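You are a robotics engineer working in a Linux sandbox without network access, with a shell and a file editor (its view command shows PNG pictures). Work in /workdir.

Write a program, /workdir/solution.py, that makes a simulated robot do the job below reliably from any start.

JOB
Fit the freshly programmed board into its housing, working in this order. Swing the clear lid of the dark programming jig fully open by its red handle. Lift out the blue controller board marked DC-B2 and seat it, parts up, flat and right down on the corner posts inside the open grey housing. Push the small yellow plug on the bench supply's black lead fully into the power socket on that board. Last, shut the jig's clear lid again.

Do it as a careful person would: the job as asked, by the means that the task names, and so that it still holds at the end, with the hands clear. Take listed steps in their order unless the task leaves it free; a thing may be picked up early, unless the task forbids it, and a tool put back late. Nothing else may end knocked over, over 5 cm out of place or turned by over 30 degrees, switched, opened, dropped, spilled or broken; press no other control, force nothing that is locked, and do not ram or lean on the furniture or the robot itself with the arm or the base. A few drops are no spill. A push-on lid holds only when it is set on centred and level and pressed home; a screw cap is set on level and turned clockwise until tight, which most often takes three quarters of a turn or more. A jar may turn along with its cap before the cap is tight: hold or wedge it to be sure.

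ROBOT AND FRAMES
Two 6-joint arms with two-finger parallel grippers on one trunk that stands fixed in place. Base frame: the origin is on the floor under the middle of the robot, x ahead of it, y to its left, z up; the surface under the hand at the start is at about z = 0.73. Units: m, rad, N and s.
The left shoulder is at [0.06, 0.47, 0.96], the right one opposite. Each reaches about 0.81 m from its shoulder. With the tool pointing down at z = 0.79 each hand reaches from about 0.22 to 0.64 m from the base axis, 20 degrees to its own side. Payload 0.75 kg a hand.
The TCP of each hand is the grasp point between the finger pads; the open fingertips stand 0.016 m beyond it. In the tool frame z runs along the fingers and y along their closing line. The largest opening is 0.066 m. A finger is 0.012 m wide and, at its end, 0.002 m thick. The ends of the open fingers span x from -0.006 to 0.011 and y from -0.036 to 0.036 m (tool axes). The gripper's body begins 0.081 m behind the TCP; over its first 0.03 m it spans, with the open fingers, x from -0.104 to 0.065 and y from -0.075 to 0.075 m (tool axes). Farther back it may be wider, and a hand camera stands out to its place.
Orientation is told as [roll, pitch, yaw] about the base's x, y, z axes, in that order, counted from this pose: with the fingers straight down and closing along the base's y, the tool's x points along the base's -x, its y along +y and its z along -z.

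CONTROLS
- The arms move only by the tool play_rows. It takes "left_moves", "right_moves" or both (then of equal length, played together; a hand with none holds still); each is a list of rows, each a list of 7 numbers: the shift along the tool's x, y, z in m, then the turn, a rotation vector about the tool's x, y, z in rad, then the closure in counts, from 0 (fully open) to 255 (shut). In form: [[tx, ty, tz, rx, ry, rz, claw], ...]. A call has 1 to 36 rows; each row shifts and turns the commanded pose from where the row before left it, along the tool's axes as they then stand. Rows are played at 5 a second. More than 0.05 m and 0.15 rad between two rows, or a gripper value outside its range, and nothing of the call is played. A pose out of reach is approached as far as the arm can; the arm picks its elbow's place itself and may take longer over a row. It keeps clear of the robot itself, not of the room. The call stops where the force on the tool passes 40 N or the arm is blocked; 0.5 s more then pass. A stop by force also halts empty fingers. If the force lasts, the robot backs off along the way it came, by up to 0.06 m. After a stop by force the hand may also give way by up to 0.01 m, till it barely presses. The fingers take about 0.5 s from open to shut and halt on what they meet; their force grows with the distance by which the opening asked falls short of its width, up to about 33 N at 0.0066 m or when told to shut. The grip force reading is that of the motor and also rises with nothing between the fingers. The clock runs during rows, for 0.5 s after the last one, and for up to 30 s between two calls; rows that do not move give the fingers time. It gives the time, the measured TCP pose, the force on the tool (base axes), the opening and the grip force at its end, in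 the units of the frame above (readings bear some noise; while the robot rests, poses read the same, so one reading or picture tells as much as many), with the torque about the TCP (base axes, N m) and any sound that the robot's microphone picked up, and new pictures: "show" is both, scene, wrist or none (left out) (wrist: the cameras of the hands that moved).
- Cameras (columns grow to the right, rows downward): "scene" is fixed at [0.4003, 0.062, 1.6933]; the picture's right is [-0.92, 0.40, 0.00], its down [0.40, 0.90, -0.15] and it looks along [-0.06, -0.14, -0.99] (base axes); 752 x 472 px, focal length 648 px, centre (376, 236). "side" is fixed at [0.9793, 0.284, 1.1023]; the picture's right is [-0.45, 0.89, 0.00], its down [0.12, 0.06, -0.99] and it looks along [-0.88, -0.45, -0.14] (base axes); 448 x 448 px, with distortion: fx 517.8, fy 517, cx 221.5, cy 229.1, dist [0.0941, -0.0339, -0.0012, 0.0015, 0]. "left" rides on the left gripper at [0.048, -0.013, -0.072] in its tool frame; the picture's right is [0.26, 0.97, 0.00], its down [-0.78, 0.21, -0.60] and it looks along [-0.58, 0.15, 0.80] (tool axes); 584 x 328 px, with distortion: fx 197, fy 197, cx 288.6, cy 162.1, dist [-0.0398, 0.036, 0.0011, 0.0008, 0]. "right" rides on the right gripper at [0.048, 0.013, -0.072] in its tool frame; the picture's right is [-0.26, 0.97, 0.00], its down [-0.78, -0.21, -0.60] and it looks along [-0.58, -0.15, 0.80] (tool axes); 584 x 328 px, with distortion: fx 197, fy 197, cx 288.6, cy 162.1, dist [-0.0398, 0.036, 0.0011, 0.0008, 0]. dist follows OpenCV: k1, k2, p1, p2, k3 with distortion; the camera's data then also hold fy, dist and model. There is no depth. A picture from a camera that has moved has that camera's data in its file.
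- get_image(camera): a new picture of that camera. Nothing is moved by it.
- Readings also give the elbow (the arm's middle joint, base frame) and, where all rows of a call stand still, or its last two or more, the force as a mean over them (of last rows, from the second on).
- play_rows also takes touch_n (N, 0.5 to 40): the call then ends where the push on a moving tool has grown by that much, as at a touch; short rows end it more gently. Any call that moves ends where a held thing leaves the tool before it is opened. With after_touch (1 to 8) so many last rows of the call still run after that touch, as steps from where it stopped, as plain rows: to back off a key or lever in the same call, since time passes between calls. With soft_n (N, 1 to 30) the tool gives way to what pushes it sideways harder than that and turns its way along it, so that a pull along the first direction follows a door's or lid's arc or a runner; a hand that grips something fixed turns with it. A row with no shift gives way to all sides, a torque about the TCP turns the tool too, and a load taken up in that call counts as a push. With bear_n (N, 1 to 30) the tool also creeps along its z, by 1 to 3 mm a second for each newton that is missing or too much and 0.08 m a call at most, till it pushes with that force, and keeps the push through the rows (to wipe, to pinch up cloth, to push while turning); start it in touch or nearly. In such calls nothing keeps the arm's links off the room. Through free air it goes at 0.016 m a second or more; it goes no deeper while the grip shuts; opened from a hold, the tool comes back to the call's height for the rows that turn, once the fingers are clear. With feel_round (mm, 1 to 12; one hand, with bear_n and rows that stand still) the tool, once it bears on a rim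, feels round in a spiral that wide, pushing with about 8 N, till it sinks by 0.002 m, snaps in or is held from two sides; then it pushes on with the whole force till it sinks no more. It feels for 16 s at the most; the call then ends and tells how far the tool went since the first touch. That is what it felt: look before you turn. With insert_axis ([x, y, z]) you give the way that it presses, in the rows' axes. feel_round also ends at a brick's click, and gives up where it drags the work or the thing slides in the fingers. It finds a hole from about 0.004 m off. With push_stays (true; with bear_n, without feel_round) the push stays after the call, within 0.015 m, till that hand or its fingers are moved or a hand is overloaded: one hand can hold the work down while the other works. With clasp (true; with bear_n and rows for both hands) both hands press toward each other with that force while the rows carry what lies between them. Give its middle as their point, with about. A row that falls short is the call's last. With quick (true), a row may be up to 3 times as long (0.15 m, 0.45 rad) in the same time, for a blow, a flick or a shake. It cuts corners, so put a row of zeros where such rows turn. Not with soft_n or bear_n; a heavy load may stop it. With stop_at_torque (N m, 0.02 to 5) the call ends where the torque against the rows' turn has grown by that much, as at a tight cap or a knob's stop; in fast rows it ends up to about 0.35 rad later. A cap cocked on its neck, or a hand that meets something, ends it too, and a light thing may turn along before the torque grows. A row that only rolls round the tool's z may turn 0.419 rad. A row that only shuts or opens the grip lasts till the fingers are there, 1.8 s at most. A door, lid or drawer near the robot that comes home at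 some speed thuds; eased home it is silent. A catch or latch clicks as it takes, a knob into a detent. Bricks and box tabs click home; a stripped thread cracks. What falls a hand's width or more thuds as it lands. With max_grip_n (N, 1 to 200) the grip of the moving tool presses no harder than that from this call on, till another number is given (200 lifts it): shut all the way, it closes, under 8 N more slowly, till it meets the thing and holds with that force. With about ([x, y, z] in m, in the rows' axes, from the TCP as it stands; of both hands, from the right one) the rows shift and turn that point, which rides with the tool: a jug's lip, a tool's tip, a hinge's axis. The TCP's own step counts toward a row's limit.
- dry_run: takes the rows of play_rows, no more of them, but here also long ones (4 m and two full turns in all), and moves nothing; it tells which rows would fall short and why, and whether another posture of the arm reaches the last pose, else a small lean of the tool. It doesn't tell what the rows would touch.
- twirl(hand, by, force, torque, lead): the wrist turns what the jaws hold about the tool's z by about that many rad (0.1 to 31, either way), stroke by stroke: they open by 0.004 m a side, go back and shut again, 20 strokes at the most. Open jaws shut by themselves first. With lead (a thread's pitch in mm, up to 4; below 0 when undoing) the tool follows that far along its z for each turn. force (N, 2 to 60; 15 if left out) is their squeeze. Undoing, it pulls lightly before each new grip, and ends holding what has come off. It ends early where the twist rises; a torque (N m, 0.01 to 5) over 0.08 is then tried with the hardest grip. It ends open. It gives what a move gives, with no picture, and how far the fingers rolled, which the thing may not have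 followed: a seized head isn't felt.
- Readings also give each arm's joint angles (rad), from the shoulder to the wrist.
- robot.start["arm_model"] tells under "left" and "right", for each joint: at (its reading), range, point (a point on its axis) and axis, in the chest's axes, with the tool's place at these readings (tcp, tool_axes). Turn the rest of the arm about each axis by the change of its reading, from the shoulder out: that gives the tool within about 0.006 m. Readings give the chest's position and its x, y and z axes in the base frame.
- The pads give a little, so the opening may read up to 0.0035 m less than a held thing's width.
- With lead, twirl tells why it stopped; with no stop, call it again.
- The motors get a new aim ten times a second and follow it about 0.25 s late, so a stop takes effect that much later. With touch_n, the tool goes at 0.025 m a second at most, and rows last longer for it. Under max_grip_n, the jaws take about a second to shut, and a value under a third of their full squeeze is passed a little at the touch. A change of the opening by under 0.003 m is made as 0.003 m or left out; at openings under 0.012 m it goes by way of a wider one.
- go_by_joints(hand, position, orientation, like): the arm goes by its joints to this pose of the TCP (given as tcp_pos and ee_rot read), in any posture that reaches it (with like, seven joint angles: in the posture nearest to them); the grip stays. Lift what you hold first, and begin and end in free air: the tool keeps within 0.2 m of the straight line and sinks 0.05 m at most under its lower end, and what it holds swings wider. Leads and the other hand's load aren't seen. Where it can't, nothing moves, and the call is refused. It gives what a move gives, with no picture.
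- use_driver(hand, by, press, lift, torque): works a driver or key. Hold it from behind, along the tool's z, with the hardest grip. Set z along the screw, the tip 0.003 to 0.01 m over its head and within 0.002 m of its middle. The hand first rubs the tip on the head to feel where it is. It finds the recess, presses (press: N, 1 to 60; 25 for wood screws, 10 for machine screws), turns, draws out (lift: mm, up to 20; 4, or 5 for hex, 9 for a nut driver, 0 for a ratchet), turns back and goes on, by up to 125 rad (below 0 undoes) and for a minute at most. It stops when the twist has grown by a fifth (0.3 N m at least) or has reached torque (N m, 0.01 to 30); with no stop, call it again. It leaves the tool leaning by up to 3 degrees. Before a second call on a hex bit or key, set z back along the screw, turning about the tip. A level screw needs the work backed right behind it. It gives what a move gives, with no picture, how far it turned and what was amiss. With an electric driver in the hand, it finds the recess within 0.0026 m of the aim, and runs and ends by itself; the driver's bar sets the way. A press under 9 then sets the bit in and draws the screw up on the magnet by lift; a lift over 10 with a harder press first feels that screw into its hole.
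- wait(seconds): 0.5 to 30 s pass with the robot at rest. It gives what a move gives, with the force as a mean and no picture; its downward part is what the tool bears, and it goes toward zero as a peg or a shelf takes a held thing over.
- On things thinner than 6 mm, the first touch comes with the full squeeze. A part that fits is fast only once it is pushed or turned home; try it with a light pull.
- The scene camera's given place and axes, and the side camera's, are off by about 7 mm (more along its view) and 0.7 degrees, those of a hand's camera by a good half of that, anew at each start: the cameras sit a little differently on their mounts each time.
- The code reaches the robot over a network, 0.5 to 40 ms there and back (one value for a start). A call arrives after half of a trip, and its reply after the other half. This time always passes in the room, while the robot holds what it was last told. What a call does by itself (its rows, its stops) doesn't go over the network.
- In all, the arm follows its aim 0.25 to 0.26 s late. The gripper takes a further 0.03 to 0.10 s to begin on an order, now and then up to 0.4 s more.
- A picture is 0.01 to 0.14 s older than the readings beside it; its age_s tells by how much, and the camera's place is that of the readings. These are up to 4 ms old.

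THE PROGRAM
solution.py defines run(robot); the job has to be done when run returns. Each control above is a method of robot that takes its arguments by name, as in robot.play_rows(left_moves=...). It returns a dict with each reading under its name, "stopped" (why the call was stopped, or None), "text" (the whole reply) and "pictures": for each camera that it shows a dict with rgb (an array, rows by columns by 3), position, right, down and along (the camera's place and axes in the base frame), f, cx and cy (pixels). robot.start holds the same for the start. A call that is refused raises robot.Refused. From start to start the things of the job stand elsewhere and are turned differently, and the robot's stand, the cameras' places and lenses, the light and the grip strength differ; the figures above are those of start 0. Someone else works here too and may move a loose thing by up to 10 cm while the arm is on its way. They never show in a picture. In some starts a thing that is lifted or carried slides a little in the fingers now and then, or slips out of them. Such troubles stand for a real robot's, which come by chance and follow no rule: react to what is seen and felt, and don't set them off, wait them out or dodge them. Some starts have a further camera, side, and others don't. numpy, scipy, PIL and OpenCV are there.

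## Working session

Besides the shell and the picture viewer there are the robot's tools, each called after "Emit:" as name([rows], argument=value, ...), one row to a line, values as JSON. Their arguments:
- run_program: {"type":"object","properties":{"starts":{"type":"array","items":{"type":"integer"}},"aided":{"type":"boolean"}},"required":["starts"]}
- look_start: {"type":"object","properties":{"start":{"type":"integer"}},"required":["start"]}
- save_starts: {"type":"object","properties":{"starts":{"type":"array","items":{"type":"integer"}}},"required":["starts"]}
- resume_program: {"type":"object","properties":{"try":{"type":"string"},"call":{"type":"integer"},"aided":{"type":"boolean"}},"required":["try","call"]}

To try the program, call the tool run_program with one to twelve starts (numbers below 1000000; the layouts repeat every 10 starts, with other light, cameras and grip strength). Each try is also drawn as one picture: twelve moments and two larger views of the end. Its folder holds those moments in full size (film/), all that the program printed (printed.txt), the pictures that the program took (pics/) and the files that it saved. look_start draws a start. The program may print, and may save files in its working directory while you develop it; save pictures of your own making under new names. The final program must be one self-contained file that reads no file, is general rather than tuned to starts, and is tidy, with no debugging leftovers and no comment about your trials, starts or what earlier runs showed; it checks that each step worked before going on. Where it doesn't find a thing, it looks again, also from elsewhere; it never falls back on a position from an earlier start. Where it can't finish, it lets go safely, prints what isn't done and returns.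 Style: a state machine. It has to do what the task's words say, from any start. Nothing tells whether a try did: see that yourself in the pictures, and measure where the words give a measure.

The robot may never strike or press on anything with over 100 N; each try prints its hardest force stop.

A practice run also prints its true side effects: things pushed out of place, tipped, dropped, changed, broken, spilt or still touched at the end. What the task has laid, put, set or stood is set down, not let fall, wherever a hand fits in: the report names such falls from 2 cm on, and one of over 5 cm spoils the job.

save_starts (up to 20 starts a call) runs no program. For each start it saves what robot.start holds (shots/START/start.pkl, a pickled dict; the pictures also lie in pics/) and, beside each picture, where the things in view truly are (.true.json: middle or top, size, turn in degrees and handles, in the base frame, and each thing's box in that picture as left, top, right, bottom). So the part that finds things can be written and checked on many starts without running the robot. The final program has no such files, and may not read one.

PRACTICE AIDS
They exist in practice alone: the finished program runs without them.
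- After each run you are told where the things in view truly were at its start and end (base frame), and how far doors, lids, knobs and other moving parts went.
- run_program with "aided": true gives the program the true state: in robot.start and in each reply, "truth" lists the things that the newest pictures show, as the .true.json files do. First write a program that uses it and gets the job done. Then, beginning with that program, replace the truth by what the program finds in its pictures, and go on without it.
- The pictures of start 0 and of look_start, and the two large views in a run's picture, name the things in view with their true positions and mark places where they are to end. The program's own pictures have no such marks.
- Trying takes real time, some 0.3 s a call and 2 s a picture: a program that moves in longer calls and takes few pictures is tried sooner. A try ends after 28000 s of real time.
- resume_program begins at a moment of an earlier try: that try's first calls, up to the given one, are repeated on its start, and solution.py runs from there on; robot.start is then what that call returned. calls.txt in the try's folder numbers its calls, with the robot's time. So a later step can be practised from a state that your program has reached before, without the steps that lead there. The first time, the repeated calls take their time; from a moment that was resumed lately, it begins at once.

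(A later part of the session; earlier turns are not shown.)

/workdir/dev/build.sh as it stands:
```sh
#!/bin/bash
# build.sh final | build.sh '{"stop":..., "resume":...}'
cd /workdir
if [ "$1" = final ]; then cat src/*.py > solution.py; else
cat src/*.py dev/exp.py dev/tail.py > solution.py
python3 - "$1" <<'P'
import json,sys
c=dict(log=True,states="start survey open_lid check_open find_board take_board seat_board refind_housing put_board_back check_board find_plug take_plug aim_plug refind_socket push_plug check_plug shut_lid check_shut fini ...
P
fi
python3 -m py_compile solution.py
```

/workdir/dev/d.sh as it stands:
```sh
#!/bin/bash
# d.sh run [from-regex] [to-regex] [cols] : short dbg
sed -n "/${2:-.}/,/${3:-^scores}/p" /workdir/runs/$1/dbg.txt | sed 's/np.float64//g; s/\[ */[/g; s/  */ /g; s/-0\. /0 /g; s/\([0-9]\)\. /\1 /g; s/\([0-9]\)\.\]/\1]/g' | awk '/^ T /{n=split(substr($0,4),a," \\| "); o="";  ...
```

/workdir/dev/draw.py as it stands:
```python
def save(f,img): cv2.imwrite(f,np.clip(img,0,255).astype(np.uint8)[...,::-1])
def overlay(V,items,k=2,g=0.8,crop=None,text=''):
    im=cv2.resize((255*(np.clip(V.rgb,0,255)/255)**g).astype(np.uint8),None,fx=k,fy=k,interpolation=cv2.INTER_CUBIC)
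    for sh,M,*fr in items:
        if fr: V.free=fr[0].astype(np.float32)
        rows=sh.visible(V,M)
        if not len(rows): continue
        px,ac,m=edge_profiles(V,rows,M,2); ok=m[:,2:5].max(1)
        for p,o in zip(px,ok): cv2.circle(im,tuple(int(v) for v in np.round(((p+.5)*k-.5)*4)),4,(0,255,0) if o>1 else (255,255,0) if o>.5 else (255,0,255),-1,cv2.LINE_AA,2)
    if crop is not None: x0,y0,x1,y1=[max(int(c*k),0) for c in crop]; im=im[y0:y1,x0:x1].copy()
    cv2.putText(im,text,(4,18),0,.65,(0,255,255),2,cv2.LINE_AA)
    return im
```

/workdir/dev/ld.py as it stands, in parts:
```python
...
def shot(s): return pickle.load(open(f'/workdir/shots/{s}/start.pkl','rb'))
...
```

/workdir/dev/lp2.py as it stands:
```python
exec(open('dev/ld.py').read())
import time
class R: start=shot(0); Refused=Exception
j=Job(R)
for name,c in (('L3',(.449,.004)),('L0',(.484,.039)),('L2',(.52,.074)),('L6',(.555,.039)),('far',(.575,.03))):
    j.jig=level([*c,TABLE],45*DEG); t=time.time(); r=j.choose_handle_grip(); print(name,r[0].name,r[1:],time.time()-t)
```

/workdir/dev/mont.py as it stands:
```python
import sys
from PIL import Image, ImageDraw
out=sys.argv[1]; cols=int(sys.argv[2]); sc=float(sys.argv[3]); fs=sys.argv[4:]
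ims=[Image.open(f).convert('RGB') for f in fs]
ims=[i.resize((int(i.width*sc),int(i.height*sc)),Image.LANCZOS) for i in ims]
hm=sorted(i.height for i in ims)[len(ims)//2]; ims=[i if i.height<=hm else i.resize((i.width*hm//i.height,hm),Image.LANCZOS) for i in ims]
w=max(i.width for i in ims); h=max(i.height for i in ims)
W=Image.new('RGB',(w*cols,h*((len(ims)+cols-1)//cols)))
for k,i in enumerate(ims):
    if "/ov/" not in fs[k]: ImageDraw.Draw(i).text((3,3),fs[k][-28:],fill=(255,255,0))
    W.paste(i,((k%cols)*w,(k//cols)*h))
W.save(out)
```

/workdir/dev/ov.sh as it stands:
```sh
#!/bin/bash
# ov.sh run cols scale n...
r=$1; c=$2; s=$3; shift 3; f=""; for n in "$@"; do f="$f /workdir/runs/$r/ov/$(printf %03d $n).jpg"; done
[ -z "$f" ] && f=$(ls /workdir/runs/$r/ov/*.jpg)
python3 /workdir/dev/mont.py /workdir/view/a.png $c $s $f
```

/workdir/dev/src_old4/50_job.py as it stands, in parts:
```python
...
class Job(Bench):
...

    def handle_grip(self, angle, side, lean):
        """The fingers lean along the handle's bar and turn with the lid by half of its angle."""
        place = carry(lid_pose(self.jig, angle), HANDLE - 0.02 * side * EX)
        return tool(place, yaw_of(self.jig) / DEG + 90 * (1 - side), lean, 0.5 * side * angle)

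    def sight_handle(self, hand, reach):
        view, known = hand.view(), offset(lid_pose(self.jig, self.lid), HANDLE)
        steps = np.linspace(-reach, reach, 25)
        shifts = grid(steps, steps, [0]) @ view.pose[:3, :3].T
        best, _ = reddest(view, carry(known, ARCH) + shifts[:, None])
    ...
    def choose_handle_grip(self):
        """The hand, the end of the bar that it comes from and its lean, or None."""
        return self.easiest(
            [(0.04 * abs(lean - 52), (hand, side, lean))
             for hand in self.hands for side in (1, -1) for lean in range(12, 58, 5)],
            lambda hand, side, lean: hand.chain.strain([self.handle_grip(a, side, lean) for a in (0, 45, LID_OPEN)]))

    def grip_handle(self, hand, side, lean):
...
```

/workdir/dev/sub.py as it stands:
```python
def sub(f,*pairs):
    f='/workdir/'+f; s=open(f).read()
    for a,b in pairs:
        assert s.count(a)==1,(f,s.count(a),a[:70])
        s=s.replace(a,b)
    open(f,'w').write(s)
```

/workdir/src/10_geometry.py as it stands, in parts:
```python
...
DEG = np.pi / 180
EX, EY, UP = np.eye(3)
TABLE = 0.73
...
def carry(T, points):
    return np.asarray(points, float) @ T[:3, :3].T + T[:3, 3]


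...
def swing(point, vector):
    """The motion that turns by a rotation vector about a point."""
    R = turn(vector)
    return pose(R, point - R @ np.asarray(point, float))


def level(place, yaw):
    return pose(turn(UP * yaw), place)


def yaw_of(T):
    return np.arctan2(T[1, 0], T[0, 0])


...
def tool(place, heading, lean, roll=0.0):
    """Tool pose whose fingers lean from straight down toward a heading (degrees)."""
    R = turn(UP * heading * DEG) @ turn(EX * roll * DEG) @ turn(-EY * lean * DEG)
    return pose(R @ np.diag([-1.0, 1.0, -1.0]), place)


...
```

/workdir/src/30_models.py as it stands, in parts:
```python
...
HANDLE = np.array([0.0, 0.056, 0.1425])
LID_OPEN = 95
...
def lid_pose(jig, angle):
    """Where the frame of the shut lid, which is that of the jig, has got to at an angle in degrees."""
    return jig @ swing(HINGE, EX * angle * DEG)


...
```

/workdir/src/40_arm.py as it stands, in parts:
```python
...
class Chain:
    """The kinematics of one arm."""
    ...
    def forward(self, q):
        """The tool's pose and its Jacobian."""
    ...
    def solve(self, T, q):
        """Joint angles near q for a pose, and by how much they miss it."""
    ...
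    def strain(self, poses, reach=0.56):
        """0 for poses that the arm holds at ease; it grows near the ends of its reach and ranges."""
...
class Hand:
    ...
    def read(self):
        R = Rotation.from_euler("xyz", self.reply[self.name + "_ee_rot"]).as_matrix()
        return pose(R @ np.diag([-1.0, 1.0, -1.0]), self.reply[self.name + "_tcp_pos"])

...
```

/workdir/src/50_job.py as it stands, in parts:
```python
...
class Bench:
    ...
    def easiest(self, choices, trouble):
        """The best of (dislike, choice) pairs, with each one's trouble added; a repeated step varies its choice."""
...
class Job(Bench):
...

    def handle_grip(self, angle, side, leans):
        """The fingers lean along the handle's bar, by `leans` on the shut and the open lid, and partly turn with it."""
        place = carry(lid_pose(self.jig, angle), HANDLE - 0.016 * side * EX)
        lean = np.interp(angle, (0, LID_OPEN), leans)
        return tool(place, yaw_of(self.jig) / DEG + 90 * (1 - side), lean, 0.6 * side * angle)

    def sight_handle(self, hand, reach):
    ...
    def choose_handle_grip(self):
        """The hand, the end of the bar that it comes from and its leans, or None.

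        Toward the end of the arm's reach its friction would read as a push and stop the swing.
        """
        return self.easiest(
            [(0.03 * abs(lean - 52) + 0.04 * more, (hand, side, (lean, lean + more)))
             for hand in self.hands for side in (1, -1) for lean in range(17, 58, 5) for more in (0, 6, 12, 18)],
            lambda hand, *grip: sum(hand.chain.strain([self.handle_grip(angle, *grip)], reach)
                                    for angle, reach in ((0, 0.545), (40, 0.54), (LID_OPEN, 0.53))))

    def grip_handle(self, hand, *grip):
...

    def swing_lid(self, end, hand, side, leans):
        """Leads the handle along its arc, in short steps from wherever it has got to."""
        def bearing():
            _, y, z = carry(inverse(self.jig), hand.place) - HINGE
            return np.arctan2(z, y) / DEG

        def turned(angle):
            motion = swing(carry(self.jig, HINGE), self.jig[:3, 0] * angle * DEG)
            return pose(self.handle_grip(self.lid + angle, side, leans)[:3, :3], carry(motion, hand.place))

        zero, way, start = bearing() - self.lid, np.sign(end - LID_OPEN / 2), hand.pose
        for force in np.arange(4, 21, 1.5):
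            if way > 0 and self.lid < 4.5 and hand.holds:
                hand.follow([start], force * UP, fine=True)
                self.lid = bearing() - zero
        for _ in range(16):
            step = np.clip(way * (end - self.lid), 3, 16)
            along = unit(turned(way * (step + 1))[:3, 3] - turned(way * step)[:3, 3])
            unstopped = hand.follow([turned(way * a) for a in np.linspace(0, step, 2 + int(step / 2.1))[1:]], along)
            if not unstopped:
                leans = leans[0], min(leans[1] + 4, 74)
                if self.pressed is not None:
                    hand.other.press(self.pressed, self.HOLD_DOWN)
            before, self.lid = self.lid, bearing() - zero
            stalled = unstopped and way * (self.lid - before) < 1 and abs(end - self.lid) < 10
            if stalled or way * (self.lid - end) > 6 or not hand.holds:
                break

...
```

```bash
cd /workdir && cat > dev/lp.py <<'E'
exec(open('dev/ld.py').read())
st=shot(0); ch=Chain(st,'right')
def grip(jig,a,l0,g,knee,share,x=-0.016):
    return tool(carry(lid_pose(jig,a),HANDLE+x*EX),45,l0+g*max(a-knee,0)/(95-knee),share*a)
tau=np.array([.15,2.6,1.1,.04,.15,.04])*1.3
for name,c in (('L3',(.449,.004)),('L0',(.484,.039)),('L2',(.52,.074)),('L6',(.555,.039))):
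    jig=level([*c,TABLE],45*DEG); print(name)
    for l0,g,knee,sh in ((47,0,50,.6),(47,18,0,.6),(47,16,50,.6),(47,18,45,.6),(50,18,45,.6),(47,20,40,.6),(42,18,45,.6),(52,16,50,.6)):
        q=ch.zero; o=[]
        for a in range(0,101,5):
            T=grip(jig,a,l0,g,knee,sh); q,m=ch.solve(T,q); s=np.linalg.norm(T[:3,3]-.2*T[:3,2]-ch.shoulder)
            q2,_=ch.solve(grip(jig,a+2,l0,g,knee,sh),q)
            J=ch.forward(q)[1]; F=(np.linalg.inv(J.T)@(tau*np.sign(q2-q)))[:3]
            o.append((s,q[4],np.linalg.norm(F)))
        o=np.array(o)
        print(f'  {l0} {g} {knee}: smax {o[:,0].max():.3f} q4min {o[:,1].min():.2f}',o[::2,2].round().astype(int))
E
python3 dev/lp.py
```

```text
L3
  47 0 50: smax 0.494 q4min 0.21 [17 17 17  7  7 17 18 18 18 18 19]
  47 18 0: smax 0.465 q4min 0.11 [17 17 18 18 17 17  8  8 17 17 17]
  47 16 50: smax 0.466 q4min 0.21 [17 17 17  7  7 18  8  8  8  8  8]
  47 18 45: smax 0.465 q4min 0.21 [17 17 17  7  7 18  8  8  8  8  8]
  50 18 45: smax 0.458 q4min 0.13 [17 17 17  7  7 17  8  8  8  8  8]
  47 20 40: smax 0.465 q4min 0.21 [17 17 17  7 18 17  8  8  8  8  8]
  42 18 45: smax 0.479 q4min 0.34 [18 18 18  7  7 18 18  8  8  8  8]
  52 16 50: smax 0.453 q4min 0.08 [17 16 17  7  7 17  8  8  8  8  8]
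L0
  47 0 50: smax 0.539 q4min 0.32 [20 20 20  7  7 20 21 21 21 22 24]
  47 18 0: smax 0.513 q4min 0.22 [20 20 20 19 19 19  8  8 18 18 18]
  47 16 50: smax 0.513 q4min 0.32 [20 20 20  7  7 21 20  7  7  7  7]
  47 18 45: smax 0.513 q4min 0.32 [20 20 20  7  7 20 20  7  7  7  7]
  50 18 45: smax 0.506 q4min 0.24 [20 20 19  7  7 20 19  7  8  8  8]
  47 20 40: smax 0.513 q4min 0.32 [20 20 20  7 21 20 19  7  7  8  8]
  42 18 45: smax 0.527 q4min 0.46 [22 21 21  7  7 22 21  7  7  7  7]
  52 16 50: smax 0.501 q4min 0.18 [19 19 19  7  7 20 19  7  8  8  8]
L2
  47 0 50: smax 0.586 q4min 0.48 [29 27 27  6  6 28 29 30 33 36 41]
  47 18 0: smax 0.562 q4min 0.35 [29 27 26 25 24 23  7  7  7 22 22]
  47 16 50: smax 0.562 q4min 0.48 [29 27 27  6  6 29 27  7  7  7  7]
  47 18 45: smax 0.562 q4min 0.48 [29 27 27  6  6 28 26  7  7  7  7]
  50 18 45: smax 0.554 q4min 0.39 [26 25 25  7  7 26 24  7  7  7  7]
  47 20 40: smax 0.562 q4min 0.48 [29 27 27  6 29 27 25  7  7  7  7]
  42 18 45: smax 0.576 q4min 0.64 [32 32 31  6  6 33 30 28  7  7  7]
  52 16 50: smax 0.550 q4min 0.33 [25 24 24  7  7 26 24  7  7  7  7]
L6
  47 0 50: smax 0.604 q4min 0.43 [ 25   7   7   6  28  30  32  36  43  57 144]
  47 18 0: smax 0.554 q4min 0.38 [26 26 25 24 24 24 23 23 24 24 25]
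  47 16 50: smax 0.567 q4min 0.43 [25  7  7  6 28 31 29  6  6  7  7]
  47 18 45: smax 0.564 q4min 0.43 [25  7  7  6 28 29 28  6  7  7  7]
  50 18 45: smax 0.555 q4min 0.34 [24  7  7  7 26 27  7  7  7  7  7]
  47 20 40: smax 0.562 q4min 0.43 [25  7  7  6 29 27 26  7  7  7  7]
  42 18 45: smax 0.579 q4min 0.59 [ 6  6  6  6 34 35 32  6  6  6  6]
  52 16 50: smax 0.552 q4min 0.28 [23  7  7  7  7 27  7  7  7  7  7]
```

```bash
cd /workdir && python3 - <<'E'
exec(open('dev/sub.py').read())
sub('src/50_job.py',
('''    def handle_grip(self, angle, side, leans):
        """The fingers lean along the handle's bar, by `leans` on the shut and the open lid, and partly turn with it."""
        place = carry(lid_pose(self.jig, angle), HANDLE - 0.016 * side * EX)
        lean = np.interp(angle, (0, LID_OPEN), leans)
        return tool(place, yaw_of(self.jig) / DEG + 90 * (1 - side), lean, 0.6 * side * angle)
''','''    def handle_grip(self, angle, side, lean):
        """The fingers lean along the handle's bar and partly turn with the lid.

        They lean more as the lid goes back: the friction of an arm that stretches far reads as a hard push.
        """
        place = carry(lid_pose(self.jig, angle), HANDLE - 0.016 * side * EX)
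        heading = yaw_of(self.jig) / DEG + 90 * (1 - side)
        return tool(place, heading, lean + 0.33 * max(angle - 47, 0), 0.6 * side * angle)
'''),
('''        """The hand, the end of the bar that it comes from and its leans, or None.

        Toward the end of the arm's reach its friction would read as a push and stop the swing.
        """
        return self.easiest(
            [(0.03 * abs(lean - 52) + 0.04 * more, (hand, side, (lean, lean + more)))
             for hand in self.hands for side in (1, -1) for lean in range(17, 58, 5) for more in (0, 6, 12, 18)],
            lambda hand, *grip: sum(hand.chain.strain([self.handle_grip(angle, *grip)], reach)
                                    for angle, reach in ((0, 0.545), (40, 0.54), (LID_OPEN, 0.53))))
''','''        """The hand, the end of the bar that it comes from and its lean, or None."""
        return self.easiest(
            [(0.04 * abs(lean - 52), (hand, side, lean))
             for hand in self.hands for side in (1, -1) for lean in range(16, 59, 3)],
            lambda hand, *grip: hand.chain.strain([self.handle_grip(a, *grip) for a in (0, 20, 47, LID_OPEN)], 0.525))
'''),
("def swing_lid(self, end, hand, side, leans):","def swing_lid(self, end, hand, side, lean):"),
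("self.handle_grip(self.lid + angle, side, leans)","self.handle_grip(self.lid + angle, side, lean)"),
("leans = leans[0], min(leans[1] + 4, 74)","lean = min(lean + 3, 58)"))
E
python3 dev/lp2.py; dev/build.sh '{}'
```

```text
L3 right (1, 37) 0.868572473526001
L0 right (1, 43) 0.7326576709747314
L2 right (1, 52) 1.721292495727539
L6 right (1, 52) 1.933812141418457
far right (1, 52) 1.956244707107544
```

```bash
cd /workdir && dev/d.sh 021_start35 '== aim_plug' '== check_plug' 150; dev/d.sh 021_start41 '== aim_plug' '== check_plug' 150
```

```text
== aim_plug 113 lid 95
 choice [10] 0.01 0.0s
114 r at [418.1 -64.6 822 ] miss [-1.3 -1.3 -4 ] 0.8 w12.1
115 r at [417.5 -67 817.9] miss [-0.7 1.1 0.1] 0.2 w12.1
 choice [(-71.22762019670893), 25, 0.2] 0.09 0.1s
116 l at [386.9 61.7 861.5] miss [4.5 -1.6 1.3] 0.6 w65.5
 T | brd 410,-84,747 y-135 t0 | hou 410,-84,746 y-135 t0 | jig 527,68,788 y-135 t0 | lid 94.7 | plg 429,-64,809 y79 t10
 agree r [395.4 -85.6 743 ] y45.2 t0.0 twist [0.9 -1.2 3.2] shift [-18.2 3.1 1.8]
 agree l [395.4 -85.6 743 ] y45.2 t0.0 twist [0.2 -2.6 0.7] shift [-21.2 -5.7 -5.9]
 plugerr [-1.4 -1.1 0.6] foot [-4.8 2.7 38.2] tilt 2/10 held [-2.6 0 3.8]
119 r at [419.2 -64.3 794.3] miss [0 -1.2 -1 ] 0.4 w12.1
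 T | plg 434,-61,786 y78 t8
 agree r [395.4 -85.6 743 ] y45.2 t0.0 twist [0.4 -1.1 3.1] shift [-18.9 4.8 2 ]
 agree l [395.4 -85.6 743 ] y45.2 t0.0 twist [0.1 -2.7 0.4] shift [-19.8 -5.1 -5.9]
 plugerr [-1.1 -0.1 0.3] foot [1.9 2.1 14.9] tilt 1/8 held [-1.6 -0.2 3.4]
122 r at [417.4 -65.3 785.1] miss [0.7 -0.3 0.5] 0.3 w12.1
 T | plg 432,-63,776 y78 t6
 agree r [395.4 -85.6 743 ] y45.2 t0.0 twist [-0.1 -0.9 2.8] shift [-18.9 5.7 1.6]
 agree l [395.4 -85.6 743 ] y45.2 t0.0 twist [-0.1 -2.8 0 ] shift [-19.9 -5.5 -7.3]
 plugerr [-0.8 -0.3 0.7] foot [0 1.3 5.2] tilt 2/6 held [-2.4 -0.4 3.5]
125 r at [419.1 -65.5 784.3] miss [-0.1 0.3 0.2] 0.3 w12.1
 T | plg 434,-64,776 y79 t8
 agree r [395.4 -85.6 743 ] y45.2 t0.0 twist [-0.4 -1 2.6] shift [-18.6 5.7 1.4]
 agree l [395.4 -85.6 743 ] y45.2 t0.0 twist [-0.3 -3 0 ] shift [-19.5 -6.1 -7.9]
 plugerr [-1.7 -0.1 0.9] foot [-1.3 0.6 5.6] tilt 4/8 held [-2.8 -0.1 4.4]
128 r at [419.5 -63.9 786.1] miss [-0.3 -1.5 -2.4] 0.6 w12.1
129 r at [419 -65.6 782.7] miss [0.2 0.2 1 ] 0.0 w12.1
130 r at [419.2 -65.8 783.4] miss [0 0.4 0.3] 0.2 w12.1
131 r at [420 -64.4 780.5] miss [-0.8 -1 -4.8] 0.4 F[0 0 -0.5] read [-3.9 -5.5 9.9] w12.1
== push_plug 131 lid 95
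 ! 132 play_rows None [('heard', 'snap')]
132 r at [419.8 -64.6 779.6] miss [0.2 0.2 -0.1] 0.3 F[0.3 0.3 -4 ] read [1 1.7 12.2] w12.1
135 r grip (0.026,) w26.1 0.1
136 r at [389.9 -67.5 843.9] miss [-2.2 -2.3 -2 ] 0.4 w26.1
== check_plug 136 lid 95
== aim_plug 110 lid 95
 choice [10] 0.00 0.0s
111 r at [431.5 -61.5 819.2] miss [-3 0.1 -1.9] 0.8 w12.2
112 r at [428.5 -61.2 817.5] miss [0 -0.2 -0.2] 0.2 w12.2
 choice [(-85.16550779014781), 42, 0.22] 0.00 0.2s
113 l at [427 67.6 895.3] miss [5.2 0.4 2.9] 1.0 w65.5
 T | brd 409,-84,747 y-135 t0 | hou 409,-84,746 y-136 t0 | jig 527,71,788 y-137 t0 | lid 95.0 | plg 425,-63,806 y50 t5
 agree r [406.9 -81 743 ] y45.1 t0.0 twist [6.3 0 -3.5] shift [-8.7 5.4 -0.2]
 agree l [406.9 -81 743 ] y45.1 t0.0 twist [0.6 -2.2 0.1] shift [-11.6 2.4 -3.6]
 plugerr [-1.8 -1.8 1.4] foot [-4.8 4.2 35.8] tilt 6/5 held [-4.7 0 2.3]
116 r at [434.5 -60.1 793.5] miss [-1 -0.4 0.1] 0.2 w12.2
 T | plg 434,-62,784 y48 t2
 agree r [406.9 -81 743 ] y45.1 t0.0 twist [6.2 -0.2 -3.7] shift [-7.8 5.6 -0.3]
 agree l [406.9 -81 743 ] y45.1 t0.0 twist [0.8 -2.4 0.5] shift [-12.9 1.3 -3.3]
 plugerr [-0.1 -1.5 0.3] foot [1.8 -1.2 12.8] tilt 1/2 held [-3.9 0 1.5]
119 r at [432.6 -62 786 ] miss [0.1 1.3 0.7] 0.1 w12.2
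120 r at [432.9 -61 787 ] miss [-0.2 0.3 -0.3] 0.2 w12.2
 T | plg 432,-63,778 y49 t2
 agree r [406.9 -81 743 ] y45.1 t0.0 twist [6.6 -0.3 -3.5] shift [-8.5 5.5 0 ]
 agree l [406.9 -81 743 ] y45.1 t0.0 twist [0.8 -2.5 0.3] shift [-12.8 2.1 -2.8]
 plugerr [-1.2 -1.4 0.3] foot [-0.4 0.2 6.8] tilt 1/2 held [-4.1 0 1.7]
123 r at [432.5 -60.5 785.7] miss [0.4 -0.1 -0.2] 0.1 w12.2
 T | plg 432,-62,776 y48 t2
 agree r [406.9 -81 743 ] y45.1 t0.0 twist [6.9 -0.4 -3.3] shift [-8.1 5.3 -0.1]
 agree l [406.9 -81 743 ] y45.1 t0.0 twist [0.6 -2.6 0.6] shift [-13.7 2.4 -3.3]
 plugerr [-0.4 -2.2 0.4] foot [0 0.1 4.9] tilt 2/2 held [-3.6 -0.1 1.5]
126 r at [432.4 -61.1 784.5] miss [-0.1 0.5 1.3] 0.4 w12.2
127 r at [432.8 -60.8 786.5] miss [-0.5 0.2 -0.7] 0.3 w12.2
128 r at [432.5 -60 786.1] miss [-0.2 -0.6 -0.3] 0.2 w12.2
129 r at [432.3 -60.7 782.2] miss [0 0.1 -4.4] 0.3 F[0 0 -0.5] read [-6.5 -9.1 8.7] w12.2
== push_plug 129 lid 95
 ! 130 play_rows None [('heard', 'snap')]
130 r at [432 -60.6 781.3] miss [0.3 -0.1 -0.1] 0.8 F[0.3 0.3 -4 ] read [-2.8 -4.9 10.9] w12.2
133 r grip (0.026,) w26.2 0.0
134 r at [413 -63.6 849.3] miss [-0.8 -0.6 -0.6] 0.3 w26.2
== check_plug 134 lid 95
```

```bash
cd /workdir && cat dev/draw.py | head -40; ls runs/021_start35/ov | tr '\n' ' '; dev/ov.sh 021_start35 2 0.9 126 127; cp view/a.png view/b.png;  dev/ov.sh 021_start41 2 0.9 124 125; python3 dev/mont.py view/c.png 1 1 view/b.png view/a.png
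```

```text
def save(f,img): cv2.imwrite(f,np.clip(img,0,255).astype(np.uint8)[...,::-1])
def overlay(V,items,k=2,g=0.8,crop=None,text=''):
    im=cv2.resize((255*(np.clip(V.rgb,0,255)/255)**g).astype(np.uint8),None,fx=k,fy=k,interpolation=cv2.INTER_CUBIC)
    for sh,M,*fr in items:
        if fr: V.free=fr[0].astype(np.float32)
        rows=sh.visible(V,M)
        if not len(rows): continue
        px,ac,m=edge_profiles(V,rows,M,2); ok=m[:,2:5].max(1)
        for p,o in zip(px,ok): cv2.circle(im,tuple(int(v) for v in np.round(((p+.5)*k-.5)*4)),4,(0,255,0) if o>1 else (255,255,0) if o>.5 else (255,0,255),-1,cv2.LINE_AA,2)
    if crop is not None: x0,y0,x1,y1=[max(int(c*k),0) for c in crop]; im=im[y0:y1,x0:x1].copy()
    cv2.putText(im,text,(4,18),0,.65,(0,255,255),2,cv2.LINE_AA)
    return im
000.jpg 003.jpg 004.jpg 006.jpg 016.jpg 018.jpg 020.jpg 045.jpg 046.jpg 048.jpg 049.jpg 053.jpg 057.jpg 061.jpg 064.jpg 068.jpg 070.jpg 072.jpg 075.jpg 078.jpg 089.jpg 091.jpg 093.jpg 095.jpg 097.jpg 099.jpg 103.jpg 105.jpg 107.jpg 117.jpg 118.jpg 120.jpg 121.jpg 123.jpg 124.jpg 126.jpg 127.jpg 140.jpg 142.jpg 144.jpg 147.jpg 149.jpg 151.jpg 167.jpg 
```

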